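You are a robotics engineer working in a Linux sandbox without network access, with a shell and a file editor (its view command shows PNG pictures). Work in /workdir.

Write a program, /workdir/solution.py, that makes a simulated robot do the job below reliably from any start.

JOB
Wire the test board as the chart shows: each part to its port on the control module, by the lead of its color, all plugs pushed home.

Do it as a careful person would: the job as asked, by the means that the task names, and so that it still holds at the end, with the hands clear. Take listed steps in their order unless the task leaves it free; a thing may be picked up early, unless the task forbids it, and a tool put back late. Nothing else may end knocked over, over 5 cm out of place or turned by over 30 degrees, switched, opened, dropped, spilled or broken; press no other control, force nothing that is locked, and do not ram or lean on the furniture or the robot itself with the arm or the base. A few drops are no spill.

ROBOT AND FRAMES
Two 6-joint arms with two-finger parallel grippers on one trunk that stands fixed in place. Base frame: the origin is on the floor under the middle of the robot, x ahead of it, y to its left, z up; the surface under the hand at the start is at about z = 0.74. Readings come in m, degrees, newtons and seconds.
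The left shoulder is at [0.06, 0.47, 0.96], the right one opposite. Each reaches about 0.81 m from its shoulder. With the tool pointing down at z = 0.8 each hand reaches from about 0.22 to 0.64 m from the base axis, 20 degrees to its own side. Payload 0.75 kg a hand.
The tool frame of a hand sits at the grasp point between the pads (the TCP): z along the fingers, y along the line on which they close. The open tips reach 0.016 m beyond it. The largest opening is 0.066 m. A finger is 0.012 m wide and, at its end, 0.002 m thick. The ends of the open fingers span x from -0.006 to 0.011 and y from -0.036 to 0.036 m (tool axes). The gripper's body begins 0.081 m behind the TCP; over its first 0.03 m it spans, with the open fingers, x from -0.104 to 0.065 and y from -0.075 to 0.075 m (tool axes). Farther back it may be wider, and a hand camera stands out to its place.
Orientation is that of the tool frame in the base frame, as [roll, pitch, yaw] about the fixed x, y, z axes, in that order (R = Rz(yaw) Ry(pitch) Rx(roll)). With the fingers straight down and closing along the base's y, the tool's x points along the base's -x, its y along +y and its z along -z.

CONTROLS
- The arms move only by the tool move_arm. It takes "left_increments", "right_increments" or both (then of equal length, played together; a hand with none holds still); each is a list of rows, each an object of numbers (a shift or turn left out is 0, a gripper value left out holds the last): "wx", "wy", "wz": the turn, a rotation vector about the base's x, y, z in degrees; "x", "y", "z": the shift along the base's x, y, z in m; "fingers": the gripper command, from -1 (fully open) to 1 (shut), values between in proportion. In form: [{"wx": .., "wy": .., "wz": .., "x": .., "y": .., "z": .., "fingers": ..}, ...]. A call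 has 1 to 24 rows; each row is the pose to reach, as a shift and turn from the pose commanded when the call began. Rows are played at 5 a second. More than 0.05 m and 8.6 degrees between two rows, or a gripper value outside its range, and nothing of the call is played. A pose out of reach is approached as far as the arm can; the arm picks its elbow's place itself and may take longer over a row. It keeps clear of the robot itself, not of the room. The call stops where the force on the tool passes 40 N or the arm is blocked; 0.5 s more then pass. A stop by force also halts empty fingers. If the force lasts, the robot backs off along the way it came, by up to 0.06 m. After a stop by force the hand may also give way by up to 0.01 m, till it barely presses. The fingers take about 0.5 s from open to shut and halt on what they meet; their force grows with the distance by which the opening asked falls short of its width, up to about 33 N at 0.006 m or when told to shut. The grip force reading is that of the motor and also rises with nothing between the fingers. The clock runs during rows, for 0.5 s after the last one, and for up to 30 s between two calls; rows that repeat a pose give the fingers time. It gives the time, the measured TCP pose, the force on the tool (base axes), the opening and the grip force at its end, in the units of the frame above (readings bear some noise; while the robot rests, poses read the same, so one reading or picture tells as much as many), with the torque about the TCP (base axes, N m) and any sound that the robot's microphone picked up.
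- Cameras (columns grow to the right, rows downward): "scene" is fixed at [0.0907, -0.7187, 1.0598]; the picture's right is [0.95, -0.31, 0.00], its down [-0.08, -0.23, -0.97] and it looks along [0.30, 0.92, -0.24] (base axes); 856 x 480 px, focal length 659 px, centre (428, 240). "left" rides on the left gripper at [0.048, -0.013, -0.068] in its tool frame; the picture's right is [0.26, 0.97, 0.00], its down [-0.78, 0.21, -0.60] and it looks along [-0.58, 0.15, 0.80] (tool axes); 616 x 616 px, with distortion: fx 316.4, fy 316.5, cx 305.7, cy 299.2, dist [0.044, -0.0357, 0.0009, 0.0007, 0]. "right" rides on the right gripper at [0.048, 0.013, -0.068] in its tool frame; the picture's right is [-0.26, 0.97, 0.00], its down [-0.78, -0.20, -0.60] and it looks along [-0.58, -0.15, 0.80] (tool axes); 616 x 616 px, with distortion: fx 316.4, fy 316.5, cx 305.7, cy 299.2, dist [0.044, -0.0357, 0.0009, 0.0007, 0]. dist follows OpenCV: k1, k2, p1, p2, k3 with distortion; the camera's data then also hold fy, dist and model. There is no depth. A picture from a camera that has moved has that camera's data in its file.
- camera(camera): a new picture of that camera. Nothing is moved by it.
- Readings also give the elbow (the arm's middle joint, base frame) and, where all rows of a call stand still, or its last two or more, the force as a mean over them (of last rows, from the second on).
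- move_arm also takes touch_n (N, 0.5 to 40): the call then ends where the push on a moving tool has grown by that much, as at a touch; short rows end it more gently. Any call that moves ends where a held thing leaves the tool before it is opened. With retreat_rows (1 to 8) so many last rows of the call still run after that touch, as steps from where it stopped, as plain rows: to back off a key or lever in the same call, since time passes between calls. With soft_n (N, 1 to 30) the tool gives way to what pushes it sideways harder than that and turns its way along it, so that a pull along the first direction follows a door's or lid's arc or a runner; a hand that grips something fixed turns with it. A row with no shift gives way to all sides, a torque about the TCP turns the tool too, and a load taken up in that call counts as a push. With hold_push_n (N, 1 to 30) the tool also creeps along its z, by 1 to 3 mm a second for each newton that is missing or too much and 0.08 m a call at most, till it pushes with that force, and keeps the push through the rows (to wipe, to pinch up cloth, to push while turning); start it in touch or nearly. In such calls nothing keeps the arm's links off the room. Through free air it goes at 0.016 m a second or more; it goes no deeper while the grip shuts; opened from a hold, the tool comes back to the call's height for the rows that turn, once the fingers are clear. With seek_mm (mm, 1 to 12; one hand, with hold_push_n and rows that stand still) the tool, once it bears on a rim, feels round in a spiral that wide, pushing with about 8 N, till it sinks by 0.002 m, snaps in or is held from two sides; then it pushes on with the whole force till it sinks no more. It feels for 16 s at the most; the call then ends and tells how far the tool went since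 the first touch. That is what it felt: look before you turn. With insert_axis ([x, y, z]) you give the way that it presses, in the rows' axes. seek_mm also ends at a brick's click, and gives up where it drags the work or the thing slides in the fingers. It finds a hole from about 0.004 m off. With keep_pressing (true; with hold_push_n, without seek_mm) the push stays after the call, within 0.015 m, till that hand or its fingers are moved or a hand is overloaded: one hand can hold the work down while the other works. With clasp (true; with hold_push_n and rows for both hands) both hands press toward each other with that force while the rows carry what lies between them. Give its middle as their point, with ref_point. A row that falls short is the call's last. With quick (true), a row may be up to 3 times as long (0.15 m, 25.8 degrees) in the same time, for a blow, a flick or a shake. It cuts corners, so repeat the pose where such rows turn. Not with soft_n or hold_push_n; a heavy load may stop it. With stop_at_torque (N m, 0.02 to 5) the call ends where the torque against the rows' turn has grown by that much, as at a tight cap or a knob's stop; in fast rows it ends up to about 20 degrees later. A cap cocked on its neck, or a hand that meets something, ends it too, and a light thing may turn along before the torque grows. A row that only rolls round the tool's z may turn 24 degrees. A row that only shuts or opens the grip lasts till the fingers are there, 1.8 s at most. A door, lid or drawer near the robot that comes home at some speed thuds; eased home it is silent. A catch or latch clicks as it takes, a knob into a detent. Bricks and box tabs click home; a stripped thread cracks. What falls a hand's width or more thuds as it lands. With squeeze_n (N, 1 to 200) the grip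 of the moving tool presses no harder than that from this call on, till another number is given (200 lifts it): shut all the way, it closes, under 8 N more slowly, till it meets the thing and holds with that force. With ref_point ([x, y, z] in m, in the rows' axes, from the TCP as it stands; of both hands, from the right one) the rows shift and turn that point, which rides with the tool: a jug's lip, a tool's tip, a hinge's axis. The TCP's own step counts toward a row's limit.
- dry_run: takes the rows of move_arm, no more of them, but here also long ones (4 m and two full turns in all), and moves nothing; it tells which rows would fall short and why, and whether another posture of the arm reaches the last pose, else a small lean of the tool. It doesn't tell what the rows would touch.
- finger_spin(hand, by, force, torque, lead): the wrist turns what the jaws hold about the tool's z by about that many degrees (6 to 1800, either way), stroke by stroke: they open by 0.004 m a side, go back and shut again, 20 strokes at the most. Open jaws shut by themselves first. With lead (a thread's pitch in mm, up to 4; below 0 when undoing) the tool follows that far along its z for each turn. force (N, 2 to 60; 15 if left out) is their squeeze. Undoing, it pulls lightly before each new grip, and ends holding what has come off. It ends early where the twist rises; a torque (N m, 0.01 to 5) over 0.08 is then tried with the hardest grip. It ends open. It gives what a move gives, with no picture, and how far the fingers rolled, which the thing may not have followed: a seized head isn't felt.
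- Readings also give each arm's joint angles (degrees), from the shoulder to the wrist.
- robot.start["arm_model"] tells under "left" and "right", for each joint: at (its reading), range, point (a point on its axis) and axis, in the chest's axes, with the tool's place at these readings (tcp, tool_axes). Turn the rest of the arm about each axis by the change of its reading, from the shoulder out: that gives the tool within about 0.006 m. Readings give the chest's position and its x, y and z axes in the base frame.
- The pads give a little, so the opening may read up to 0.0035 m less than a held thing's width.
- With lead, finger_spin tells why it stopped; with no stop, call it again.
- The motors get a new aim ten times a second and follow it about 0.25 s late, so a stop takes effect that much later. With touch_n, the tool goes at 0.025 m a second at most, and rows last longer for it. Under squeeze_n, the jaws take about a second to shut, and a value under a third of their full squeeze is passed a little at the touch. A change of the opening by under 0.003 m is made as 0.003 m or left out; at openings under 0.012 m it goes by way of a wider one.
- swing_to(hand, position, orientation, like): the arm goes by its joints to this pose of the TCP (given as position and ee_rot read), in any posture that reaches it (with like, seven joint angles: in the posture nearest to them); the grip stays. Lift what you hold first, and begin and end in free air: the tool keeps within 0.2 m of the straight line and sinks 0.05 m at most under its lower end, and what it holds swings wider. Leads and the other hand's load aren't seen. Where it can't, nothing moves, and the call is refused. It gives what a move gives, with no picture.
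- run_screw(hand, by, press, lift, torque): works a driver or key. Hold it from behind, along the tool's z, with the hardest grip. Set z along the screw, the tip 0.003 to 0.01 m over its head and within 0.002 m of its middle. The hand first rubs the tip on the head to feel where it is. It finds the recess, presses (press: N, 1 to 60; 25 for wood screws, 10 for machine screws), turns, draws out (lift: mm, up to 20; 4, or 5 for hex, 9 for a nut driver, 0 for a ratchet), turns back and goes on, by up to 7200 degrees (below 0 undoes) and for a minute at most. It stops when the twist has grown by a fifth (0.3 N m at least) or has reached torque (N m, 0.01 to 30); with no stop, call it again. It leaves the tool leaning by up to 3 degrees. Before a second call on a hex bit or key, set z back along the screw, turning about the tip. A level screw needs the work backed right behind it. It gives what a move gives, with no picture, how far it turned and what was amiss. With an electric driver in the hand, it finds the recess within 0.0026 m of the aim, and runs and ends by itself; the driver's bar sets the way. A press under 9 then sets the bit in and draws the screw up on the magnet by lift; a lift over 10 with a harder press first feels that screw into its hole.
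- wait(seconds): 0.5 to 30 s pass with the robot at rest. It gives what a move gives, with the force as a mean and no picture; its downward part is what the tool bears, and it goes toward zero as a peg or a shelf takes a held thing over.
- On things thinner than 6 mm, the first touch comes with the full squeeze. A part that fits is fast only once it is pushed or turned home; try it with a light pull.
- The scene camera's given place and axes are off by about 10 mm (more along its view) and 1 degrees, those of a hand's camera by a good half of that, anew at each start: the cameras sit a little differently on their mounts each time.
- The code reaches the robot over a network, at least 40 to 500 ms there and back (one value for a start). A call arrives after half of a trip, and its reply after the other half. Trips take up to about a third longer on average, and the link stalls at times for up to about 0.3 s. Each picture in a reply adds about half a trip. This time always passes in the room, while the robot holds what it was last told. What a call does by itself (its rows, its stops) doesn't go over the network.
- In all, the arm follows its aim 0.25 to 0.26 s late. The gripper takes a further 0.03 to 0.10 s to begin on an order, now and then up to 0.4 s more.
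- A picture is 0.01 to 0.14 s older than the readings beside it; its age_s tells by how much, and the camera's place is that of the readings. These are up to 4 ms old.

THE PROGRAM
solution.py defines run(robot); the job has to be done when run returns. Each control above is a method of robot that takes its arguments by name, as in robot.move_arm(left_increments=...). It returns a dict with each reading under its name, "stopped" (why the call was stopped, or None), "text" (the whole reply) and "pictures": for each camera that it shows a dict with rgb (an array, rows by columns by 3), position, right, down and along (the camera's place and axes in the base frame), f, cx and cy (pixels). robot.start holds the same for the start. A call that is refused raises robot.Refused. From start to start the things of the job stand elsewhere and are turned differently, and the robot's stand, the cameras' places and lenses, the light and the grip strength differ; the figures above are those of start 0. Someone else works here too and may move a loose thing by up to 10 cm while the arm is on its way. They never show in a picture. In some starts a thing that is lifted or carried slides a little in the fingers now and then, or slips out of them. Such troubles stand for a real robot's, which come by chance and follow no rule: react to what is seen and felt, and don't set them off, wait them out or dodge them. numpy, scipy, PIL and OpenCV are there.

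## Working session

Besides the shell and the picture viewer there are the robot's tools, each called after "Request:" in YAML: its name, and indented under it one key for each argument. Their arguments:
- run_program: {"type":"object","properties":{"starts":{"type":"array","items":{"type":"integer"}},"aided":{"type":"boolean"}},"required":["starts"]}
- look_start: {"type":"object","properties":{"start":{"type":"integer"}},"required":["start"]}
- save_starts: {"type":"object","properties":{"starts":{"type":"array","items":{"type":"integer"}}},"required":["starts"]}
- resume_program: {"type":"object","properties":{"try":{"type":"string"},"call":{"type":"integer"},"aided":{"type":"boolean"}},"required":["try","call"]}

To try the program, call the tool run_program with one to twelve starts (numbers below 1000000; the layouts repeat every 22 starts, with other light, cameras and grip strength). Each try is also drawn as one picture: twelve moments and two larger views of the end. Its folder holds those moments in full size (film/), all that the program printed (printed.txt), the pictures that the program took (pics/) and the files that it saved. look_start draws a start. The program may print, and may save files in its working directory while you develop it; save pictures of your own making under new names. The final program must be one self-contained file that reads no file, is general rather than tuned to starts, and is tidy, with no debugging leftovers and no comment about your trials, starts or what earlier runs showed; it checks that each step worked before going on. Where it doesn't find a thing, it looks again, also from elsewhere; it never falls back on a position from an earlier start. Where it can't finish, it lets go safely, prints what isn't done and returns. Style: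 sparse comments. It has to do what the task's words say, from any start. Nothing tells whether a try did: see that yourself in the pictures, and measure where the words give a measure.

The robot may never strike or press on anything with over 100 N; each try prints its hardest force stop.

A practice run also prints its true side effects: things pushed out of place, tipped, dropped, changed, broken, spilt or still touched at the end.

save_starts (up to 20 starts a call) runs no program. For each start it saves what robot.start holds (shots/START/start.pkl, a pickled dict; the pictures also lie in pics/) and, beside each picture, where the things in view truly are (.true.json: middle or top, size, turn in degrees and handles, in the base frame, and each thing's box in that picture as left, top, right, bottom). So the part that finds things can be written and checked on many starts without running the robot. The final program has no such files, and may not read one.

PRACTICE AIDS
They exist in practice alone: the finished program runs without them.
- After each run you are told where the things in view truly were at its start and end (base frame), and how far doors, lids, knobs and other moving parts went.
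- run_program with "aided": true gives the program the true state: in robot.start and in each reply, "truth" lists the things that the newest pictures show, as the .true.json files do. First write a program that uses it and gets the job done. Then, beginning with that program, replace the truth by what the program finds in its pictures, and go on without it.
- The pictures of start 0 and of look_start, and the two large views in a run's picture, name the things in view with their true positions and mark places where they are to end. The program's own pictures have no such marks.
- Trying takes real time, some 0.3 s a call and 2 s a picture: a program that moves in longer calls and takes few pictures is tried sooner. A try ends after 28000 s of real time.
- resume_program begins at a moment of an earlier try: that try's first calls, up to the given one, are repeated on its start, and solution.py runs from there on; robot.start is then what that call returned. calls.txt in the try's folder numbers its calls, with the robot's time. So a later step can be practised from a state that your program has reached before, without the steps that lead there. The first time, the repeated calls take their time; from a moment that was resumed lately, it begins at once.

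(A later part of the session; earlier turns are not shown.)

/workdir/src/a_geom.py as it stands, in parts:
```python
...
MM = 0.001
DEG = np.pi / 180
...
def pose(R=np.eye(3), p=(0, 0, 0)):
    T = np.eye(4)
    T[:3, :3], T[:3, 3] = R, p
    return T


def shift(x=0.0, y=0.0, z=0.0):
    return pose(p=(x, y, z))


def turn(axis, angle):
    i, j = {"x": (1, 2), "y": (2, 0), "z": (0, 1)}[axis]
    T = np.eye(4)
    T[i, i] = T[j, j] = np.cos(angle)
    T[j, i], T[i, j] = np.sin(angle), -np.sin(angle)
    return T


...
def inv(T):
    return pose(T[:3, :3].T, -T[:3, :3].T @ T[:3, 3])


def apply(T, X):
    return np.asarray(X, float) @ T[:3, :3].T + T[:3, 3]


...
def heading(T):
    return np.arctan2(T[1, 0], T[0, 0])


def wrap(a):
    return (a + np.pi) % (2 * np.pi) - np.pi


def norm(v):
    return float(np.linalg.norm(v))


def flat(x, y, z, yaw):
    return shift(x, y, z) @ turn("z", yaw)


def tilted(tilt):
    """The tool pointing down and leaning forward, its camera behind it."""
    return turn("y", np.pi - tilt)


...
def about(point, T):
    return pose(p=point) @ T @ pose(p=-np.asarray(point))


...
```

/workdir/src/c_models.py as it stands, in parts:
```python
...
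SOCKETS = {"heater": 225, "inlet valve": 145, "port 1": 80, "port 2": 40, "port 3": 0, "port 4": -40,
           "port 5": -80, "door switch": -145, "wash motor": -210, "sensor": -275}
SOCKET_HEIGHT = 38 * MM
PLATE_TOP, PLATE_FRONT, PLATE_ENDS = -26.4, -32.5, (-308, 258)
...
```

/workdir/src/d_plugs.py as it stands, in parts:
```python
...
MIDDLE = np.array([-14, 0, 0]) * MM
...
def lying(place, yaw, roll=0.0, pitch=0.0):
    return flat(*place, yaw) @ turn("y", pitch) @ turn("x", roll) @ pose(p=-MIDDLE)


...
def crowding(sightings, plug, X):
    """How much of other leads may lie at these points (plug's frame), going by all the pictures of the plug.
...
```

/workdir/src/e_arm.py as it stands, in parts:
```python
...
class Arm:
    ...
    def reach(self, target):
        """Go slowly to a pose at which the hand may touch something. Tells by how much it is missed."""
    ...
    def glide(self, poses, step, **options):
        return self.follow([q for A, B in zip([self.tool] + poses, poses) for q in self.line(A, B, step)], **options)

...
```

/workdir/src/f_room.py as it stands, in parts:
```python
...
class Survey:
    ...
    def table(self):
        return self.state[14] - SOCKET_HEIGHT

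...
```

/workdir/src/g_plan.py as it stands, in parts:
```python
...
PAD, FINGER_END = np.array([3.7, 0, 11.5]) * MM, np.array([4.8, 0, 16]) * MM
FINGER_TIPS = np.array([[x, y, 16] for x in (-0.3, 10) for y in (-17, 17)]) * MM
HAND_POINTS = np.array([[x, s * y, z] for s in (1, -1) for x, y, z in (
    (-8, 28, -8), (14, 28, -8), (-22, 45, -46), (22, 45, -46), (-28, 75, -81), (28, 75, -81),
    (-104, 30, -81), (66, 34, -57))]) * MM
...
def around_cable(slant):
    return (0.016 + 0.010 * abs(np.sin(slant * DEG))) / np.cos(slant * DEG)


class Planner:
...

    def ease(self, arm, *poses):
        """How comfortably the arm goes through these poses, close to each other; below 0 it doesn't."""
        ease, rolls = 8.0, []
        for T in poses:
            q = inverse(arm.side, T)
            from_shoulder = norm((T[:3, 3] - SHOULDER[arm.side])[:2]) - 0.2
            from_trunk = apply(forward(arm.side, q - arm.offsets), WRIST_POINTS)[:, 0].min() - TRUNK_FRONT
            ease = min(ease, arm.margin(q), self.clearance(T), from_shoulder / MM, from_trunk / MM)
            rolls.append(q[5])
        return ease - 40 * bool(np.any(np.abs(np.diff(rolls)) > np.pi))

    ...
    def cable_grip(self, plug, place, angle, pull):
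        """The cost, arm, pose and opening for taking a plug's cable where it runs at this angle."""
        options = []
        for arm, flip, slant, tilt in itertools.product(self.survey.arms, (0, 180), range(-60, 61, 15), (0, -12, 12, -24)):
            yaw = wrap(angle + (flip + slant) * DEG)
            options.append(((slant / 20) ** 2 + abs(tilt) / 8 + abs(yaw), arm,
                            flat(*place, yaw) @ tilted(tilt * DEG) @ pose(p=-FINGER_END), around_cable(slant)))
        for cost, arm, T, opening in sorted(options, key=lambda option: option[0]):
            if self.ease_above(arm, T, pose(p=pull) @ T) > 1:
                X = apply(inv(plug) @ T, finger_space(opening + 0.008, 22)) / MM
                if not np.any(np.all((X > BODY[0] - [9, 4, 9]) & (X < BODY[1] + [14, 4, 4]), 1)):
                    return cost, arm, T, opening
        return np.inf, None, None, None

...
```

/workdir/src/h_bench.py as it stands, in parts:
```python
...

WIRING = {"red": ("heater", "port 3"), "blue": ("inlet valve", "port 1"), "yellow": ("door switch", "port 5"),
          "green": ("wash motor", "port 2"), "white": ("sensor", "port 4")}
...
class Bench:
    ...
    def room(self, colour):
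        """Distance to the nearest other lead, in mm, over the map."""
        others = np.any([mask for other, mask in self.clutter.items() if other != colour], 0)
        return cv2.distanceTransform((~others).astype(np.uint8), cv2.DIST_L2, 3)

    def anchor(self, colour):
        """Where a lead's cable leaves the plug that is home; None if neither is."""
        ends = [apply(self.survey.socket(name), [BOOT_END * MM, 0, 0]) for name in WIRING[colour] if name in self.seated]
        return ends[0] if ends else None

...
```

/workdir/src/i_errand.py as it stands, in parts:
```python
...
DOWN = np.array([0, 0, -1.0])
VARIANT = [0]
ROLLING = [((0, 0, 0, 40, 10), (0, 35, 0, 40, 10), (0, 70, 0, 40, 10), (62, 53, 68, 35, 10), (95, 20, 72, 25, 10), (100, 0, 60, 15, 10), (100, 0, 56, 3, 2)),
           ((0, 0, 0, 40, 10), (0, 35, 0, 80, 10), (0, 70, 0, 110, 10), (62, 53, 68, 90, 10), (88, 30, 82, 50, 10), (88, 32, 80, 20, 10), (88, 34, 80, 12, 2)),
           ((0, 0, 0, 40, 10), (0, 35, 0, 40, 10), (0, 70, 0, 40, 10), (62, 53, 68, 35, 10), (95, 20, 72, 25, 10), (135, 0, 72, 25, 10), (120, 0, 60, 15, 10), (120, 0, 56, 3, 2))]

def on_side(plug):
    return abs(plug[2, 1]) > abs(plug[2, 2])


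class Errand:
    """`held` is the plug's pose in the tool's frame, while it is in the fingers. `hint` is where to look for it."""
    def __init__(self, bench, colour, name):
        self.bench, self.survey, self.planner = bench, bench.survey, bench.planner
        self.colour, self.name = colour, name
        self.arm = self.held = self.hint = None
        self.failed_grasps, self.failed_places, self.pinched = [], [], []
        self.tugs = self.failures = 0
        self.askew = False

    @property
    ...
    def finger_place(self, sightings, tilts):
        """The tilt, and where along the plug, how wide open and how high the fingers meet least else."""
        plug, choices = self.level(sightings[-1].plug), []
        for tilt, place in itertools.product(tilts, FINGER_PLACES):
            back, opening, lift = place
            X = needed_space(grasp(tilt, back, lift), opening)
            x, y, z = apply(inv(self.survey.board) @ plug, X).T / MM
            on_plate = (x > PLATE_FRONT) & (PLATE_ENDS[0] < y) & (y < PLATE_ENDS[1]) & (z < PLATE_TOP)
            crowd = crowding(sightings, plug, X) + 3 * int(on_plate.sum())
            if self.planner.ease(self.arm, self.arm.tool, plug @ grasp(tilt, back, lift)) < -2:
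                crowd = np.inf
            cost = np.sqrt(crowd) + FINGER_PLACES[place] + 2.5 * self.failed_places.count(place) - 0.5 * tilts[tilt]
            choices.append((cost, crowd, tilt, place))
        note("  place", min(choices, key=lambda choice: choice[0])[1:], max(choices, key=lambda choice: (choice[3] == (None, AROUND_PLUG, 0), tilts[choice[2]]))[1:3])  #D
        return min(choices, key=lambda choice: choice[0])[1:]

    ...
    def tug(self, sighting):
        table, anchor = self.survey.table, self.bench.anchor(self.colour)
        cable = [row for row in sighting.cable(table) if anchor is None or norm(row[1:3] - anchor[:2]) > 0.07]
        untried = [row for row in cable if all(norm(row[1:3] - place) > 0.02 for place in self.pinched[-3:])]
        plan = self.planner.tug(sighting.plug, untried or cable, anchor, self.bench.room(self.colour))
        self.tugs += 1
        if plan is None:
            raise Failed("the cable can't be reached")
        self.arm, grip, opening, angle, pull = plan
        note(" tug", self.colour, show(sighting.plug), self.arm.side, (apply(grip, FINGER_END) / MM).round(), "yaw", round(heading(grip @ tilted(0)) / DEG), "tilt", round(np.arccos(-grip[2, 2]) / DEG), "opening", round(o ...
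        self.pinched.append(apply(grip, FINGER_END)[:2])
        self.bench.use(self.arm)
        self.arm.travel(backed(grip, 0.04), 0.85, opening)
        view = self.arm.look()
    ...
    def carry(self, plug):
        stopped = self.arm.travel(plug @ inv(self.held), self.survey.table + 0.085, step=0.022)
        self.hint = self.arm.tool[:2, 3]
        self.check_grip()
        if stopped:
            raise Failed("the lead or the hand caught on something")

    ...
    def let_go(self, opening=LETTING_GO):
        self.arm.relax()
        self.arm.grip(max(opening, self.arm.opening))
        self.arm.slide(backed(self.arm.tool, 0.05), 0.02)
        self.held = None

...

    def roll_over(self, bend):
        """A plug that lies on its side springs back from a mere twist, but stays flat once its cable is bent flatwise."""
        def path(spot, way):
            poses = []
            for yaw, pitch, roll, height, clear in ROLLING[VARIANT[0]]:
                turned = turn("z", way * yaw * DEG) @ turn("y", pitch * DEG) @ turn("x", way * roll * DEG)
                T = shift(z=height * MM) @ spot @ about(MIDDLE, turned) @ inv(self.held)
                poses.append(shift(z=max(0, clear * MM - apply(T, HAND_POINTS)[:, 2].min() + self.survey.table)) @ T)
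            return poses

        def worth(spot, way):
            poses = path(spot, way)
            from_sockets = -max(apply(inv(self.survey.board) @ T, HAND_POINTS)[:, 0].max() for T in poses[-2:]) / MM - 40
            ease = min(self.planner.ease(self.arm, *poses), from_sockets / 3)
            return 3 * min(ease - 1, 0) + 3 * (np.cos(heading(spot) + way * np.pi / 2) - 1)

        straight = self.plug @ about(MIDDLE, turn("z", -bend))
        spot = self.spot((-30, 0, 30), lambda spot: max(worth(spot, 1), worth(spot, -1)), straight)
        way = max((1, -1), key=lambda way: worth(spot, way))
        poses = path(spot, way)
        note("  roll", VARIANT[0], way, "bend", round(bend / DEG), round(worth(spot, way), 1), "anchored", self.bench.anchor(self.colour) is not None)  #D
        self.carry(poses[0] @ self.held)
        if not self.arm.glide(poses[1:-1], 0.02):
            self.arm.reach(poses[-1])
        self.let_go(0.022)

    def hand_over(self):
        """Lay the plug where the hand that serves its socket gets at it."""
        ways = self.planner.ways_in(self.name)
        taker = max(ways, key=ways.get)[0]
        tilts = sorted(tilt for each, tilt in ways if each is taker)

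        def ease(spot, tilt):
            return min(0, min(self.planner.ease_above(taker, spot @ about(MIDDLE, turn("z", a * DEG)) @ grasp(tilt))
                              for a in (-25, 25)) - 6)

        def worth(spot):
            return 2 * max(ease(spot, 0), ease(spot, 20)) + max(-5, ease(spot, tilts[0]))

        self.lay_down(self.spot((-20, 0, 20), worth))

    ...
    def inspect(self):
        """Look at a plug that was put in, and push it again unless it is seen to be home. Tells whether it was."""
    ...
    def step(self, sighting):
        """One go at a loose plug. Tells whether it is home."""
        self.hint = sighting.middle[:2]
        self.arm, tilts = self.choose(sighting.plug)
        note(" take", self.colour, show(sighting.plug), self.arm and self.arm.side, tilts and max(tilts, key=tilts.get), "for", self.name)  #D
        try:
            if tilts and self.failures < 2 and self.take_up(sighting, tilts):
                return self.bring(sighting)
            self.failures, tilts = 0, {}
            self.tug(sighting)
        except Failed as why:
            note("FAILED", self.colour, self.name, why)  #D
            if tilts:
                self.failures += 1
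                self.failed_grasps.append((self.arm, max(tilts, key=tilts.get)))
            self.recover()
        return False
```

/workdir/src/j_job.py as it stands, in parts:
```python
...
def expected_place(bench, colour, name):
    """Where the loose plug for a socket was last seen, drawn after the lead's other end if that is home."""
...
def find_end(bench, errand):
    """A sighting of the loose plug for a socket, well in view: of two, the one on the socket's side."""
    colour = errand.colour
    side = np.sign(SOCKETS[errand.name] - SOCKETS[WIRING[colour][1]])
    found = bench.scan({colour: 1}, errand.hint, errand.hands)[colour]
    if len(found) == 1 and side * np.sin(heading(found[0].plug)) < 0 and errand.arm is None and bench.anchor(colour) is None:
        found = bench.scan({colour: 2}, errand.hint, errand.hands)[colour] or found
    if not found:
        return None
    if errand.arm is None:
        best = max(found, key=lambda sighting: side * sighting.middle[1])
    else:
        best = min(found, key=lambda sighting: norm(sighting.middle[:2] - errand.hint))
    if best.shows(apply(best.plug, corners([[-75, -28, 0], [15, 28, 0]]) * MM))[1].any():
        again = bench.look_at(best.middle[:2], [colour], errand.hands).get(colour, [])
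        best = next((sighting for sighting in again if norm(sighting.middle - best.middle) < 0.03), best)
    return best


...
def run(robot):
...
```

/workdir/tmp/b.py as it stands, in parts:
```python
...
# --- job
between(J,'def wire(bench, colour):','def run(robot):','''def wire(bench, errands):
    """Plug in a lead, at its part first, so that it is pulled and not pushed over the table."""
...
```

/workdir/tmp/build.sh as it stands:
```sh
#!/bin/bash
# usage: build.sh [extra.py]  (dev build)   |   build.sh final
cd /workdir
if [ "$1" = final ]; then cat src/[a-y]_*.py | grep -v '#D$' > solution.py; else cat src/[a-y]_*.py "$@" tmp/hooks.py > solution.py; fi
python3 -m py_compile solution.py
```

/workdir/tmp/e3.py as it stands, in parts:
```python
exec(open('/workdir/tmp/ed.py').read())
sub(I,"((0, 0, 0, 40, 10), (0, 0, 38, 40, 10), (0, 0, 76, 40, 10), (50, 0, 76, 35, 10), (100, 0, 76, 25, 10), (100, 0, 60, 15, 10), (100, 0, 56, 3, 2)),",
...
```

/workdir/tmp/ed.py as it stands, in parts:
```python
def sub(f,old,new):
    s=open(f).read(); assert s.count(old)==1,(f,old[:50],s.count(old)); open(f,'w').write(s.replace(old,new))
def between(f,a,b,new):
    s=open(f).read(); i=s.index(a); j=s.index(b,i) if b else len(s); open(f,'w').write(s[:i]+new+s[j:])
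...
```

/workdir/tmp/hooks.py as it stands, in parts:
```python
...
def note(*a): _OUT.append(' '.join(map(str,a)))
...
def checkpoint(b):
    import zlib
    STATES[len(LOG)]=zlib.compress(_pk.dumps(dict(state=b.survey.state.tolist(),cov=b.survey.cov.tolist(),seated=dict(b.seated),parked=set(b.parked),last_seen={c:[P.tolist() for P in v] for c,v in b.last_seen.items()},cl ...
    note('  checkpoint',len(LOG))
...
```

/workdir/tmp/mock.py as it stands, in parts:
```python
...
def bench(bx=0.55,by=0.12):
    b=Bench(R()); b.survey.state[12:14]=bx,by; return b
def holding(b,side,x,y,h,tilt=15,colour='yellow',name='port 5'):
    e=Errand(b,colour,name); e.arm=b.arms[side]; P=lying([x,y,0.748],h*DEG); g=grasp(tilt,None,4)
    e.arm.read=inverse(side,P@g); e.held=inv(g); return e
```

View /workdir/start0/pics/000_scene.png

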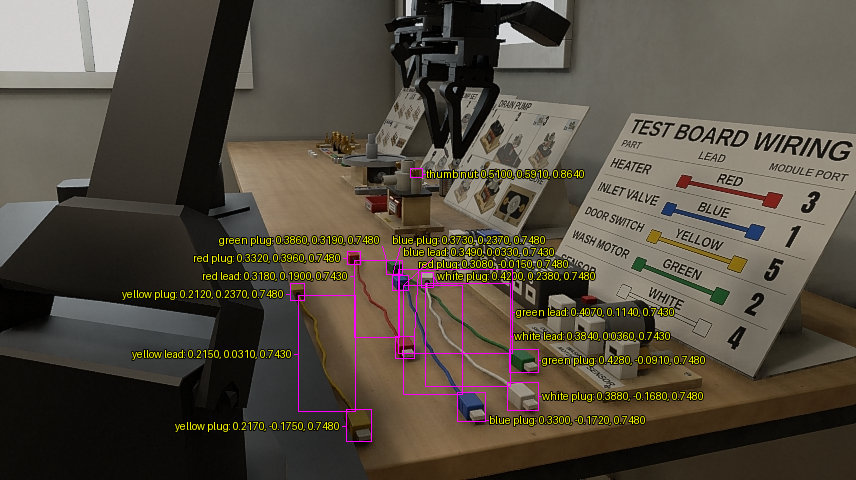

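```bash
cd /workdir; ls runs | tr '\n' ' '; cat tmp/sum.py; cat tmp/ed.py; cat tmp/mv.py; cat tmp/tr.py; ls runs/020_start14; python3 tmp/sum.py 020
```

```text
003_start0 004_start0 005_start0 006_start1 006_start2 007_start1 007_start2 008_start0 008_start3 008_start5 008_start8 009_start0 010_start0 010_start8 011_start8 012_start8 013_start8 014_start0 015_start0 015_start13 015_start8 016_start0 016_start13 016_start18 016_start2 016_start5 016_start8 017_start1 017_start10 017_start11 017_start19 017_start21 017_start3 017_start4 017_start6 017_start7 017_start9 018_start21 019_start9 020_start12 020_start14 020_start15 020_start16 020_start17 020_start20 020_start23 020_start29 020_start31 020_start32 020_start40 020_start43 021_start12 021_start17 021_start20 021_start3 021_start4 021_start5 021_start6 021_start9 import sys,re,glob
for d in sys.argv[1:]:
  for f in sorted(glob.glob(f'/workdir/runs/{d}*/trace.txt')):
    out=[]; n=0
    for l in open(f):
        s=l.strip(); m=re.match(r'\[call (\d+)',s)
        if m: n=m[1]
        if s.startswith('take'):
            p=s.split(')')[1].split(); out.append(f'{n}:{s.split()[1][0]}{p[0][0]}{p[1]}')
        elif s.startswith('tug'): out.append('TUG')
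        elif s.startswith('retilt'): out.append('RT%s>%s'%tuple(s.split()[1:3]))
        elif s.startswith('spot'): out.append('sp')
        elif s.startswith('roll '): out.append('ROLL')
        elif s.startswith('draped') and int(s.split()[1])>200: out.append('DRAPED')
        elif s.startswith('FAILED'): out.append('FAIL(%s)'%' '.join(s.split()[-3:]))
        elif s.startswith('SEATED'): out.append('|')
        elif s.startswith('DOUBTED') and s!='DOUBTED []': out.append(s)
        elif m and ('pop' in s or 'thud' in s or 'stopped' in s or 'left the' in s): out.append('<%s %s>'%(n,re.sub(r'\[call \d+\] ','',s)[:40]))
        elif 'Traceback' in s: out.append('CRASH')
    print(f.split('/')[-2],' '.join(out))
def sub(f,old,new):
    s=open(f).read(); assert s.count(old)==1,(f,old[:50],s.count(old)); open(f,'w').write(s.replace(old,new))
def between(f,a,b,new):
    s=open(f).read(); i=s.index(a); j=s.index(b,i) if b else len(s); open(f,'w').write(s[:i]+new+s[j:])
A,B,C,D,E,F,G,H,I,J=['/workdir/src/'+n+'.py' for n in 'a_geom b_edges c_models d_plugs e_arm f_room g_plan h_bench i_errand j_job'.split()]
import sys,pickle,cv2,numpy as np,glob
# usage: mv.py cols scale run:idx,idx ...   (hand pictures from several runs)
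cols=int(sys.argv[1]); sc=float(sys.argv[2]); ims=[]
for a in sys.argv[3:]:
    run,idx=a.split(':'); L=pickle.load(open(f'/workdir/runs/{run}/log.pkl','rb')); P=[e['pic'] for n,k,e in L if n=='camera']
    for i in map(int,idx.split(',')):
        im=cv2.imdecode(P[i]['png'],1)[...,::-1].copy(); im=np.clip(im[:400]*1.25,0,255).astype(np.uint8)
        im=cv2.resize(im,None,fx=sc,fy=sc,interpolation=cv2.INTER_AREA); cv2.putText(im,f'{run[9:]}/{i}',(5,20),0,.6,(0,0,255),2); ims.append(im)
ims+= [np.zeros_like(ims[0])]*(-len(ims)%cols)
cv2.imwrite('/workdir/tmp/v.png',np.vstack([np.hstack(ims[i:i+cols]) for i in range(0,len(ims),cols)]))
import sys,re,glob
# usage: tr.py run from_call to_call
f=glob.glob(f'/workdir/runs/{sys.argv[1]}/trace.txt')[0]; a,b=int(sys.argv[2]),int(sys.argv[3]); n=0; pic=''
for l in open(f):
    l=l.rstrip(); m=re.match(r'\s+\[call (\d+)( pic (\d+) (\w))?',l)
    if m: n=int(m[1])
    if m and m[2]: pic=f'{n}/p{m[3]}{m[4]}'; continue
    if a<=n<=b:
        l=re.sub(r'array\(|\)\)$|\s+(?=[,\]])','',l); l=re.sub(r'\s+',' ',l); l=l.replace('the force on the tool passed its limit','LIMIT').replace(' tool went since the first touch',' went').replace('; the commanded pose','|')
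        l=re.sub(r'\(the readings.*','',l); l=re.sub(r'\|[^|]*(measured|lies|is now).*','',l) if 'call' in l else l
        if l.endswith('[]'): continue
        print(pic,l[:170]); pic=''
calls.txt
film
film.png
log.pkl
pics
printed.txt
solution.py
states.pkl
trace.txt
020_start12 40:gr5 sp RT4>30 FAIL(plug slipped out) 63:gr30 | 89:gl20 | 114:bl20 | 156:bl40 | 183:wr15 | 209:wl15 sp RT14>30 | 246:rl20 | 271:rl20 | 298:yr5 sp RT4>40 | 336:yl40 |
020_start14 46:gr0 sp RT2>40 | 83:gl20 | 108:bl20 | 135:bl20 | 160:yl40 DRAPED FAIL(plug slipped out) 174:yl0 FAIL(had been seen) 180:yl10 TUG 190:yl10 sp ROLL 204:yl10 sp ROLL 220:yr-10 sp ROLL 237:yr0 sp ROLL 252:yr0 sp ROLL 268:yr0 sp ROLL 283:yr0 sp ROLL 305:yl-15 sp ROLL 321:yN{} TUG 331:yN{} TUG 341:yl25 <364 stopped in row 10 (left hand): the arm w> <365 stopped in row 9 (left hand): the arm wa> <366 stopped in row 9 (left hand): the arm wa> FAIL(not go home) sp 375:yl40 TUG 387:yl40 | 413:rl20 | 438:rl20 | 464:wr0 sp RT0>25 | 501:wl20 <530 heard: snap | stopped in row 10 (left ha> | 555:yr10 sp ROLL <563 stopped in row 8 (right hand): the force> FAIL(plug slipped out) <565 stopped in row 4 (right hand): the force> 567:yN{} TUG FAIL(not get down) 576:yN{} TUG <581 stopped in row 6 (right hand): the force> FAIL(not get down) 585:yN{} TUG <591 stopped in row 4 (left hand): the force > FAIL(not get down) 597:yN{} FAIL(can't be reached) 599:yN{} FAIL(can't be reached) 601:yN{} FAIL(can't be reached) 603:yN{} FAIL(can't be reached) 605:yN{} FAIL(can't be reached) 607:yN{} FAIL(can't be reached) 629:yN{} FAIL(can't be reached) 631:yN{} FAIL(can't be reached) 633:yN{} FAIL(can't be reached) 635:yN{} FAIL(can't be reached) 637:yN{} FAIL(can't be reached) 639:yN{} FAIL(can't be reached) 641:yN{} FAIL(can't be reached) 643:yN{} FAIL(can't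 be reached) 645:yN{} FAIL(can't be reached) 647:yN{} FAIL(can't be reached) 669:yN{} TUG 682:yr40 sp 698:yl20 TUG 710:yr30 sp ROLL 726:yl-15 sp ROLL 743:yr25 TUG 759:yr30 FAIL(the right thing) 772:yl-10 sp ROLL 786:yl-15 sp ROLL 801:yl-15 sp ROLL 836:yl-15 sp ROLL 852:yl-15 sp ROLL 868:yl20 sp ROLL 883:yl15 sp ROLL 899:yl-20 sp ROLL 914:yl15 FAIL(the right thing) 925:yl-20 TUG 935:yl-20 sp ROLL 949:yl-20 sp ROLL 963:yl-20 sp ROLL
020_start15 46:gr20 | 72:gl20 | 98:wr10 | 127:wl15 sp RT15>40 sp RT25>40 FAIL(the right thing) 158:wl-15 sp RT-15>40 | 192:bl20 | 219:br20 FAIL(the right thing) 230:br-10 sp 245:bl20 | 289:rl20 | 315:rl40 | 341:yr35 | 367:yl20 sp 383:yr20 sp RT20>40 <413 heard: snap | stopped in row 8 (right ha> |
020_start16 44:gr-15 sp RT-9>30 sp RT24>30 sp RT32>30 | 100:gl20 | 125:bl20 | 148:bl20 | 193:rl20 | 218:rl20 | 246:wl20 sp 265:wr-5 <287 stopped in row 7 (right hand): the force> | 295:wl-5 TUG 309:wl20 FAIL(had been seen) 315:wl0 FAIL(had been seen) 321:wl-20 TUG 331:wl-20 sp ROLL 346:wl-20 sp ROLL 362:wN{} TUG 372:wl-20 sp ROLL 388:wl30 sp ROLL 402:wl-20 sp ROLL 418:yN{} TUG 428:yl40 | 455:yl20 | 501:wl-20 sp ROLL 517:wl-20 sp ROLL 532:wl10 sp ROLL 546:wl-20 sp ROLL 561:wl25 |
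020_start17 46:gN{} TUG 58:gl30 sp 74:gr25 | 100:gl20 TUG 114:gl20 | 139:bl20 | 164:bl40 TUG 178:bN{} TUG 191:bl30 | 218:wr-10 sp RT-11>20 | 256:wl30 | 281:rl20 | 306:rl20 | 332:yl20 sp 349:yr15 sp RT14>40 | 383:yl5 sp RT4>40 |
020_start20 50:gr-20 sp RT-22>20 | 85:gl20 | 110:bl20 | 136:br20 sp 152:bl20 TUG 167:bl20 TUG 181:bl25 | 207:wr20 | 233:wl20 sp RT-13>40 sp RT31>40 sp 266:wl20 sp RT19>40 | 300:rl20 | 326:rl40 | 353:yr30 | 379:yl20 sp 394:yr20 sp RT20>40 <424 heard: snap | stopped in row 8 (right ha> |
020_start23 45:wr-20 sp RT-22>20 | 84:wl30 | 109:gr0 sp RT-1>25 | 144:gl20 | 169:bl20 | 195:bl20 | 223:yr-5 sp RT-7>40 sp 248:yr40 <269 heard: snap | stopped in row 8 (right ha> | 278:yl40 <284 stopped in row 4 (left hand): the force > FAIL(the right thing) 289:yl40 TUG 303:yl10 sp RT-20>40 | 336:rl-5 | 364:rl20 |
020_start29 46:gr10 sp RT8>40 | 82:gl20 | 107:bl20 | 132:bl20 | 159:wr20 | 186:wl0 sp RT1>20 | 220:yl40 | 247:yl35 | 272:rl20 | 298:rl20 |
020_start31 42:gr-10 sp RT-10>30 | 79:gl20 | 104:bl20 | 129:bl20 | 222:wr-5 sp RT-6>20 | 261:wl20 | 287:rl10 | 317:rl15 | 342:yl40 | 369:yl20 |
020_start32 40:gr20 | 68:gl20 | 93:bl20 | 122:br20 TUG 134:br20 sp 149:bl20 TUG 163:bl40 | 190:wr20 | 216:wr40 | 242:yr20 | 269:yl20 <274 stopped in row 4 (left hand): the force > FAIL(not get down) 278:yl-5 TUG 292:yl-10 sp 308:yr20 | 335:rr35 sp 352:rl20 | 378:rl40 <400 heard: snap | stopped in row 9 (left han> |
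020_start40 40:gr10 | 66:gl20 | 91:bl20 | 117:br5 TUG 129:br-20 sp 146:bl20 | 174:yr0 sp RT0>40 | 209:yl20 sp 224:yr20 sp RT21>40 <255 stopped in row 9 (right hand): the arm w> <256 heard: snap | stopped in row 8 (right ha> | 262:wr20 | 288:wl20 sp RT-15>40 sp RT37>40 FAIL(the right thing) 317:wN{} TUG 330:wr20 DRAPED DRAPED DRAPED sp <347 heard: pop, pop> 355:wl-10 sp RT-20>40 | 391:rl20 | 416:rl35 | FAIL(the right thing) FAIL(the right thing) DOUBTED ['port 5', 'door switch'] 476:yl25 DRAPED DRAPED sp 499:yr20 | 525:yl30 sp <535 stopped in row 5 (left hand): the force > FAIL(caught on something) sp <537 stopped in row 5 (left hand): the force > 541:yl40 FAIL(not get down) 551:yl35 TUG <602 stopped in row 8 (left hand): the arm wa> <603 stopped in row 8 (left hand): the arm wa> <604 stopped in row 8 (left hand): the arm wa> <605 stopped in row 8 (left hand): the arm wa> DOUBTED ['port 4'] 625:yl35 FAIL(had been seen) 687:yl25 FAIL(had been seen) 701:yl40 TUG FAIL(had been seen) 763:yl40 FAIL(had been seen) 777:yl25 TUG 791:yl40 FAIL(had been seen) 797:yN{} TUG 807:yr40 <829 stopped in row 9 (right hand): the arm w> <830 heard: snap | stopped in row 8 (right ha> |
020_start43 39:bl20 | 64:bl20 | 94:gr0 sp RT0>35 | 129:gl20 | 155:wr10 | 181:wl15 TUG 195:wl20 | 220:yN{} TUG 230:yl40 DRAPED DRAPED DRAPED | 264:yl20 | 292:rl0 sp ROLL 308:rl0 sp ROLL 325:rl20 | 350:rl20 |
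```

```bash
cd /workdir; python3 tmp/tr.py 020_start14 553 612 | cut -c1-150; python3 tmp/tr.py 020_start14 660 700 | cut -c1-150
```

```text
553/p136r  check sensor (0.87, 88, [ 0.1, 0.6, -0.8, 0.6, 0.2, -0.1]
  checkpoint 553
555/p137r  look right [340. -83.] -10 {'yellow': ['(483 -93 745 | r90 p0 h118)']}
  take yellow (483 -93 745 | r90 p0 h118) right 10 for door switch
557/p138r  refit 0.87 True (486 -93 745 | r91 p-0 h119) [ 2.5 -0.1 0.1]
  place (53.75, 10, (11.5, 0.0245, 4)) (119.5, 10)
559/p139r  refit 0.88 True (487 -92 746 | r91 p0 h119) [0.6 0.3 0.4]
  miss [2.6 1.1 1.7] [-8.3, -7.2, 3.2]
  miss [-1.5 -1.7 -2.4] [9.7, 5.8, -3.8]
  grip 0.0155
  spot (413 -111 745 | r0 p0 h84) 0.0
  roll -1 5 0.0
  [call 563] stopped in row 8 (right hand): LIMIT at 40 N 
 FAILED yellow door switch the plug slipped out
  [call 565] stopped in row 4 (right hand): LIMIT at 40 N 
  checkpoint 565
567/p140r  look right [ 475. -121.] -10 {'yellow': ['(485 -100 746 | r1 p-0 h131)']}
  take yellow (485 -100 746 | r1 p-0 h131) None {} for door switch
  tug yellow (485 -100 746 | r1 p-0 h131) right [504. -68. 737.] yaw 51 tilt 12 opening 0.033 [-110. 0. 0.]
569/p141r  cable 2.0 -14.0
  miss [ 2.4 2.6 12.5] [-16.1, -12.0, 16.0]
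 FAILED yellow door switch the fingers did not get down
  checkpoint 574
576/p142r  look right [ 485. -100.] 0 {'yellow': ['(498 -100 750 | r14 p10 h121)']}
  take yellow (498 -100 750 | r14 p10 h121) None {} for door switch
  tug yellow (498 -100 750 | r14 p10 h121) right [508. -26. 737.] yaw -114 tilt 24 opening 0.024 [-61.3 51.4 0.]
579/p143r  cable 4.5 13.0
  [call 581] stopped in row 6 (right hand): LIMIT at 42 N 
  miss [11.6 -4.5 32.3] [-8.5, -8.4, 12.3]
 FAILED yellow door switch the fingers did not get down
  checkpoint 583
585/p144r  look right [ 498. -100.] 0 {'yellow': ['(493 -97 753 | r104 p7 h120)']}
  take yellow (493 -97 753 | r104 p7 h120) None {} for door switch
  tug yellow (493 -97 753 | r104 p7 h120) left [510. 12. 737.] yaw 125 tilt 24 opening 0.033 [-61.3 51.4 0.]
589/p145l  cable 4.5 1.0
  [call 591] stopped in row 4 (left hand): LIMIT at 48 N 
  miss [-1.8 3.1 11.3] [-1.1, 1.6, 7.6]
 FAILED yellow door switch the fingers did not get down
  checkpoint 593
597/p146r  look right [493. -97.] 0 {'yellow': ['(493 -98 750 | r108 p6 h121)']}
  take yellow (493 -98 750 | r108 p6 h121) None {} for door switch
 FAILED yellow door switch the cable can't be reached
  checkpoint 597
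599/p147r  look right [493. -98.] 0 {'yellow': ['(493 -98 750 | r107 p6 h121)']}
  take yellow (493 -98 750 | r107 p6 h121) None {} for door switch
 FAILED yellow door switch the cable can't be reached
  checkpoint 599
601/p148r  look right [493. -98.] 0 {'yellow': ['(492 -97 753 | r106 p7 h121)']}
  take yellow (492 -97 753 | r106 p7 h121) None {} for door switch
 FAILED yellow door switch the cable can't be reached
  checkpoint 601
603/p149r  look right [492. -97.] 0 {'yellow': ['(492 -97 751 | r106 p7 h121)']}
  take yellow (492 -97 751 | r106 p7 h121) None {} for door switch
 FAILED yellow door switch the cable can't be reached
  checkpoint 603
605/p150r  look right [492. -97.] 0 {'yellow': ['(493 -97 751 | r106 p5 h121)']}
  take yellow (493 -97 751 | r106 p5 h121) None {} for door switch
 FAILED yellow door switch the cable can't be reached
  checkpoint 605
607/p151r  look right [493. -97.] 0 {'yellow': ['(493 -98 751 | r106 p6 h122)']}
  take yellow (493 -98 751 | r106 p6 h122) None {} for door switch
 FAILED yellow door switch the cable can't be reached
  checkpoint 607
610/p152l  check heater (1.0, 101, [ 0.1, 0.1, 0.9, 0.7, -0.1, -0.1]
612/p153l  check inlet valve (0.67, 68, [-0., 1.4, 1.2, -0.7, 0.1, -0.2]
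660/p176l  check port 4 (0.94, 95, [-0.4, 1.2, 0.2, 0.1, 0., -0.1]
662/p177l  check port 5 (0.93, 94, [-0., 1.3, -0.2, 0.5, 0.4, 0.]
665/p178r  check wash motor (1.0, 101, [ 0.3, -1.6, -2.8, -0.1, 0.5, -0.2]
667/p179r  check sensor (0.99, 101, [ 0.2, 1.8, 3.6, -0.5, -0.3, 0.1]
  checkpoint 667
669/p180r  look right [493. -98.] 0 {'yellow': ['(492 -96 752 | r106 p8 h121)']}
  take yellow (492 -96 752 | r106 p8 h121) None {} for door switch
  tug yellow (492 -96 752 | r106 p8 h121) right [509. -48. 737.] yaw -125 tilt 24 opening 0.033 [-40. 69.3 0.]
672/p181r  cable 4.6 9.0
  miss [1.6 0.9 3.] [-8.8, -6.7, 5.9]
  miss [2. 1.3 3.] [-3.5, -3.4, 6.0]
  grip 0.0001
  pulled 0.0001
  checkpoint 679
682/p182r  look right [452. -27.] 10 {'yellow': ['(417 -34 744 | r-0 p-0 h73)']}
  take yellow (417 -34 744 | r-0 p-0 h73) right 40 for door switch
684/p183r  refit 0.84 True (416 -35 744 | r0 p1 h72) [-0.4 -1. -0.5]
  place (113.25, 40, (None, 0.03, 0)) (113.25, 40)
686/p184r  refit 0.9 True (417 -35 745 | r0 p1 h72) [ 0.4 -0.3 0.6]
  miss [0.2 0.6 0.6] [-3.9, -3.8, 3.0]
  grip 0.0169
690/p185r  in hand 0.53 [(21, 54), (19, 21)] [ 0.1 0.7 0.2 2.5 -0.2 -0.9]
  draped 2
  spot (383 39 745 | r0 p0 h73) -5
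  miss [-0.7 -0.9 -0.2] [0.2, 0.4, 4.3]
  checkpoint 695
698/p186l  look left [382. 29.] -10 {'yellow': ['(384 41 748 | r-11 p-7 h42)']}
  take yellow (384 41 748 | r-11 p-7 h42) left 20 for door switch
700/p187l  refit 0.83 True (384 46 744 | r20 p-0 h44) [-0. 5.7 -5.4]
  place (inf, -20, (None, 0.03, 0)) (inf, 20)
  tug yellow (384 41 748 | r-11 p-7 h42) left [412. 29. 737.] yaw -40 tilt 12 opening 0.033 [ -6.9 -39.4 0.]
```

```bash
cd /workdir; cp -r src old/src_021; cat > tmp/e30.py <<'EOF'
exec(open('/workdir/tmp/ed.py').read())
between(I,'VARIANT = [0]','\n\ndef on_side','''ROLLING = ((0, 0, 0, 40), (0, 35, 0, 40), (0, 70, 0, 40), (62, 53, 68, 35), (95, 20, 72, 25), (135, 0, 72, 25),
           (120, 0, 60, 15), (120, 0, 56, 3))  # yaw, pitch, roll, height
''')
between(I,'    def roll_over','    def hand_over','''    def roll_over(self, bend):
        """A plug that lies on its side springs back from a mere twist, but stays flat once its cable is bent flatwise."""
        def path(spot, way):
            poses = []
            for yaw, pitch, roll, height in ROLLING:
                turned = turn("z", way * yaw * DEG) @ turn("y", pitch * DEG) @ turn("x", way * roll * DEG)
                T = shift(z=height * MM) @ spot @ about(MIDDLE, turned) @ inv(self.held)
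                lowest = apply(T, HAND_POINTS)[:, 2].min() - self.survey.table
                poses.append(shift(z=max(0, min(10, height - 1) * MM - lowest)) @ T)
            return poses

        def worth(spot, way):
            poses, to_board = path(spot, way), inv(self.survey.board)
            from_sockets = -max(apply(to_board @ T, HAND_POINTS)[:, 0].max() for T in poses[-2:]) / MM - 40
            ease = min(self.planner.ease(self.arm, *poses), from_sockets / 3)
            outward = max(0, abs((to_board @ spot)[1, 3] - 0.03) - 0.24)
            return (3 * min(ease - 1, 0) - 60 * norm((spot - straight)[:2, 3]) - 200 * outward - 10 * (way == shunned)
                    + 1.5 * (np.cos(heading(spot) + way * 120 * DEG) - 1))

        shunned = np.sign(bend) if abs(bend) > 25 * DEG else self.rolled
        straight = self.plug @ about(MIDDLE, turn("z", -bend))
        spot = self.spot((-30, 0, 30), lambda spot: max(worth(spot, 1), worth(spot, -1)), straight)
        self.rolled = max((1, -1), key=lambda way: worth(spot, way))
        poses = path(spot, self.rolled)
        note("  roll", 2, self.rolled, "bend", round(bend / DEG), round(worth(spot, self.rolled), 1), "anchored", self.bench.anchor(self.colour) is not None)  #D
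        self.carry(poses[0] @ self.held)
        if not self.arm.glide(poses[1:-1], 0.02):
            self.arm.reach(poses[-1])
        self.let_go(0.022)

''')
sub(I,'self.tugs = self.failures = 0','self.tugs = self.failures = self.rolled = 0')
sub(I,'''        plan = self.planner.tug(sighting.plug, untried or cable, anchor, self.bench.room(self.colour))
''','''        room = self.bench.room(self.colour)
        plan = self.planner.tug(sighting.plug, untried, anchor, room) or self.planner.tug(sighting.plug, cable, anchor, room)
''')
sub(I,'''            x, y, z = apply(inv(self.survey.board) @ plug, X).T / MM
            on_plate = (x > PLATE_FRONT) & (PLATE_ENDS[0] < y) & (y < PLATE_ENDS[1]) & (z < PLATE_TOP)
            crowd = crowding(sightings, plug, X) + 3 * int(on_plate.sum())
''','''            crowd = crowding(sightings, plug, X) + 3 * int(self.planner.in_plate(apply(plug, X)).sum())
''')
sub(G,'''    def ease(self, arm, *poses):''','''    def in_plate(self, X):
        """Which of these points lie in the plate that the sockets stand on."""
        x, y, z = apply(inv(self.survey.board), X).T / MM
        return (x > PLATE_FRONT) & (PLATE_ENDS[0] < y) & (y < PLATE_ENDS[1]) & (z < PLATE_TOP)

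    def ease(self, arm, *poses):''')
sub(G,'''            yaw = wrap(angle + (flip + slant) * DEG)
            options.append(((slant / 20) ** 2 + abs(tilt) / 8 + abs(yaw), arm,
                            flat(*place, yaw) @ tilted(tilt * DEG) @ pose(p=-FINGER_END), around_cable(slant)))
''','''            yaw, opening = wrap(angle + (flip + slant) * DEG), around_cable(slant)
            T = flat(*place, yaw) @ tilted(tilt * DEG) @ pose(p=-FINGER_END)
            raised = self.in_plate(apply(T, FINGER_TIPS * [1, (opening + 0.012) / 0.034, 1])).any()
            options.append(((slant / 20) ** 2 + abs(tilt) / 8 + abs(yaw) + 25 * raised, arm,
                            shift(z=raised * (SOCKET_HEIGHT + PLATE_TOP * MM)) @ T, opening))
''')
between(J,'def wire(','def run(','''def attend(bench, errand, flat_only=False):
    """Go at one plug until it is home."""
    if errand.hint is None:
        errand.hint = expected_place(bench, errand.colour, errand.name)
    for _ in range(10):
        if errand.name in bench.seated:
            return
        checkpoint(bench)  #D
        sighting = find_end(bench, errand)
        if sighting is None or (flat_only and on_side(sighting.plug)):
            return
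        if errand.step(sighting):
            bench.seated[errand.name] = errand.colour
            note("SEATED", errand.colour, errand.name, round(errand.arm.reply["t"]))  #D


def wire(bench, part, port):
    """Plug in a lead at its part first, so that it is pulled and not pushed over the table.

    A plug is rolled off its side only when the other end holds the lead, unless both lie so.
    """
    attend(bench, part, bench.anchor(part.colour) is None)
    attend(bench, port)
    attend(bench, part)


def work(bench):
    """Wire the leads until a round of inspection finds all plugs home."""
    errands = {name: Errand(bench, colour, name) for colour, names in WIRING.items() for name in names}
    doubts = dict.fromkeys(SOCKETS, 0)
    for _ in range(5):
        for names in WIRING.values():
            wire(bench, *map(errands.get, names))
        checkpoint(bench)  #D
        doubted = [name for name in SOCKETS if name in bench.seated and doubts[name] < 2 and not errands[name].inspect()]
        note("DOUBTED", doubted)  #D
        for name in doubted:
            doubts[name] = doubts[name] + 1 if name in bench.seated else 0
        if not doubted and len(bench.seated) == len(SOCKETS):
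            return


''')
between(H,'WIRING = {','PARKED','''WIRING = {"green": ("wash motor", "port 2"), "blue": ("inlet valve", "port 1"), "white": ("sensor", "port 4"),
          "red": ("heater", "port 3"), "yellow": ("door switch", "port 5")}
''')
EOF
python3 tmp/e30.py; grep -n "WIRING" src/*.py | cut -c1-150; cat tmp/s1.py | head -50
```

```text
src/h_bench.py:4:WIRING = {"green": ("wash motor", "port 2"), "blue": ("inlet valve", "port 1"), "white": ("sensor", "port 4"),
src/h_bench.py:30:        self.last_seen = {colour: [] for colour in WIRING}
src/h_bench.py:31:        self.clutter = {colour: np.zeros(Map.SIZE, bool) for colour in WIRING}
src/h_bench.py:98:        return {colour: coloured(view, colour) & free & (wood | (colour != "white")) for colour in WIRING}
src/h_bench.py:145:        ends = [apply(self.survey.socket(name), [BOOT_END * MM, 0, 0]) for name in WIRING[colour] if name in self.seated]
src/i_errand.py:127:                   for colour in WIRING if colour != self.colour]
src/j_job.py:6:    side = np.sign(2 * SOCKETS[name] - sum(map(SOCKETS.get, WIRING[colour])))
src/j_job.py:17:    side = np.sign(SOCKETS[errand.name] - SOCKETS[WIRING[colour][1]])
src/j_job.py:61:    errands = {name: Errand(bench, colour, name) for colour, names in WIRING.items() for name in names}
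src/j_job.py:64:        for names in WIRING.values():
src/j_job.py:80:                           for colour, found in bench.scan(dict.fromkeys(WIRING, 2)).items()}
src/j_job.py:86:    missing = [f"{colour} to {name}" for colour, names in WIRING.items() for name in names if name not in bench.seated]
import sys,glob,pickle,collections
sys.path.insert(0,'/workdir/tmp'); sys.path.insert(0,'/workdir')
from solution import *
import solution as S
seen=set()
for d in sorted(glob.glob('/workdir/runs/01[67]_*')+glob.glob('/workdir/runs/020_*')):
    lay=int(d.split('start')[1])%22
    if lay in seen: continue
    seen.add(lay)
    L=pickle.load(open(d+'/log.pkl','rb')); T=collections.Counter()
    for n,k,e in L:
        if n!='camera': continue
        if 'refit' in e['ctx']['caller']: break
        p=dict(e['pic']); p['rgb']=cv2.imdecode(p['png'],1); c=e['ctx']
        if np.allclose(c['gains'],1): continue
        v=View(p,c['gains']); m={col:np.uint8(coloured(v,col)) for col in WIRING}
        for a in m:
            cl=cv2.morphologyEx(m[a],cv2.MORPH_CLOSE,disc(9))&(1-m[a])
            for b in m:
                if a!=b and 'white' not in (a,): T[b[0]+'>'+a[0]]+=int((cl&cv2.erode(m[b],disc(1))).sum())
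    print(lay,{k:v for k,v in T.items() if v>3})
```

```bash
cd /workdir; python3 - <<'EOF'
exec(open('/workdir/tmp/ed.py').read())
sub(J,'''    if errand.hint is None:
        errand.hint = expected_place(bench, errand.colour, errand.name)
''','''    if errand.hint is None or not errand.begun:
        errand.hint = expected_place(bench, errand.colour, errand.name)
''')
sub(J,'and errand.arm is None and','and not errand.begun and')
sub(J,'''    if errand.arm is None:
        best = max''','''    if not errand.begun:
        best = max''')
sub(J,'if errand.hint is None or not errand.begun:','if not errand.begun:')
sub(I,'        self.askew = False\n','        self.begun = self.askew = False\n')
sub(I,'''        self.hint = sighting.middle[:2]
        self.arm, tilts''','''        self.hint, self.begun = sighting.middle[:2], True
        self.arm, tilts''')
EOF
tmp/build.sh; cat tmp/mock.py | head -40; cat tmp/m1.py
```

```text
import sys,pickle,time; sys.path.insert(0,'/workdir')
import numpy as np, solution as S
from solution import *
class R:
    start=pickle.load(open('/workdir/shots/0/start.pkl','rb')); Refused=Exception
def bench(bx=0.55,by=0.12):
    b=Bench(R()); b.survey.state[12:14]=bx,by; return b
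def holding(b,side,x,y,h,tilt=15,colour='yellow',name='port 5'):
    e=Errand(b,colour,name); e.arm=b.arms[side]; P=lying([x,y,0.748],h*DEG); g=grasp(tilt,None,4)
    e.arm.read=inverse(side,P@g); e.held=inv(g); return e
from mock import *
for v in range(3):
  S.VARIANT[0]=v
  for bx in (0.5,0.55):
    for side,x,y,h,bend in (('left',.3,.1,-90,0),('left',.4,.3,90,0),('left',.33,.15,20,120),('right',.35,-.1,-90,0),('right',.4,-.05,90,0),('left',.3,.2,170,0),('left',.4,.2,0,0)):
        b=bench(bx); e=holding(b,side,x,y,h); e.carry=lambda p:None; e.arm.glide=lambda *a:True; e.let_go=lambda *a:None
        t=time.time(); S._OUT.clear(); e.roll_over(bend*DEG); print(v,bx,side,x,y,h,bend,'|',' '.join(S._OUT)[:-15],round(time.time()-t,1))
```

```bash
cd /workdir/tmp; cat > m1.py <<'EOF'
from mock import *
for bx in (0.5,0.55):
    for side,x,y,h,bend in (('left',.3,.1,-90,0),('left',.4,.3,90,0),('left',.33,.15,20,120),('right',.35,-.1,-90,0),('right',.4,-.05,90,0),('left',.3,.2,170,0),('left',.4,.2,0,0),('left',.36,.2,60,-60),('right',.36,-.1,-60,60)):
        b=bench(bx); e=holding(b,side,x,y,h); e.carry=lambda p:None; e.arm.glide=lambda *a:True; e.let_go=lambda *a:None
        t=time.time(); S._OUT.clear(); e.roll_over(bend*DEG); print(bx,side,x,y,h,bend,'|',' '.join(S._OUT)[:-15],round(time.time()-t,1))
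b=bench(.55); P=lying([.492,-.097,.748],121*DEG)
t=time.time(); r=b.planner.tug(P,[(l,.505+l*.1,-.115-l,-1.4) for l in np.arange(.015,.1,.005)],None,b.room('yellow')); print(r and (r[0].side,apply(r[1],FINGER_END),r[2:]),time.time()-t)
t=time.time(); r=b.planner.tug(P,[(l,.53,-.115-l,-1.4) for l in np.arange(.015,.1,.005)],None,b.room('yellow')); print(r and (r[0].side,apply(r[1],FINGER_END),r[2:]),time.time()-t)
print(b.planner.tug(P,[],None,b.room('yellow')))
EOF
python3 m1.py
```

```text
0.5 left 0.3 0.1 -90 0 |   spot (360 205 748 | r0 p0 h-120) -10.0   roll 2 -1 bend 0 -10.0 5.9
0.5 left 0.4 0.3 90 0 |   spot (390 295 748 | r0 p0 h90) -3.5   roll 2 1 bend 0 -3.5 0.7
0.5 left 0.33 0.15 20 120 |   spot (375 190 748 | r0 p0 h-130) -5.5   roll 2 -1 bend 120 -5.5 2.8
0.5 right 0.35 -0.1 -90 0 |   spot (345 -80 748 | r0 p0 h-60) -4.7   roll 2 -1 bend 0 -4.7 1.3
0.5 right 0.4 -0.05 90 0 |   spot (360 -170 748 | r0 p0 h120) -43.1   roll 2 1 bend 0 -43.1 3.9
0.5 left 0.3 0.2 170 0 |   spot (375 265 748 | r0 p0 h-160) -7.9   roll 2 1 bend 0 -7.9 5.1
0.5 left 0.4 0.2 0 0 |   spot (345 235 748 | r0 p0 h30) -7.0   roll 2 1 bend 0 -7.0 3.6
0.5 left 0.36 0.2 60 -60 |   spot (360 265 748 | r0 p0 h90) -6.8   roll 2 1 bend -60 -6.8 3.1
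0.5 right 0.36 -0.1 -60 60 |   spot (360 -110 748 | r0 p0 h-90) -51.1   roll 2 1 bend 60 -51.1 3.2
0.55 left 0.3 0.1 -90 0 |   spot (380 220 748 | r0 p0 h-120) -10.8   roll 2 -1 bend 0 -10.8 6.4
0.55 left 0.4 0.3 90 0 |   spot (395 295 748 | r0 p0 h90) -3.2   roll 2 1 bend 0 -3.2 0.8
0.55 left 0.33 0.15 20 120 |   spot (380 190 748 | r0 p0 h-130) -5.7   roll 2 -1 bend 120 -5.7 4.5
0.55 right 0.35 -0.1 -90 0 |   spot (350 -80 748 | r0 p0 h-60) -4.8   roll 2 -1 bend 0 -4.8 1.4
0.55 right 0.4 -0.05 90 0 |   spot (365 -170 748 | r0 p0 h120) -44.7   roll 2 1 bend 0 -44.7 6.4
0.55 left 0.3 0.2 170 0 |   spot (380 265 748 | r0 p0 h-160) -6.3   roll 2 1 bend 0 -6.3 6.1
0.55 left 0.4 0.2 0 0 |   spot (350 235 748 | r0 p0 h30) -6.8   roll 2 1 bend 0 -6.8 5.8
0.55 left 0.36 0.2 60 -60 |   spot (365 265 748 | r0 p0 h90) -6.9   roll 2 1 bend -60 -6.9 3.7
0.55 right 0.36 -0.1 -60 60 |   spot (380 -155 748 | r0 p0 h-90) -32.7   roll 2 1 bend 60 -32.7 3.8
('right', array([ 0.5, -0.2,  0.7]), (np.float64(0.016), -1.4, array([-0.1, -0. ,  0. ]))) 0.17606735229492188
('right', array([ 0.5, -0.2,  0.7]), (np.float64(0.016), -1.4, array([-0.1, -0. ,  0. ]))) 0.6174111366271973
None
```

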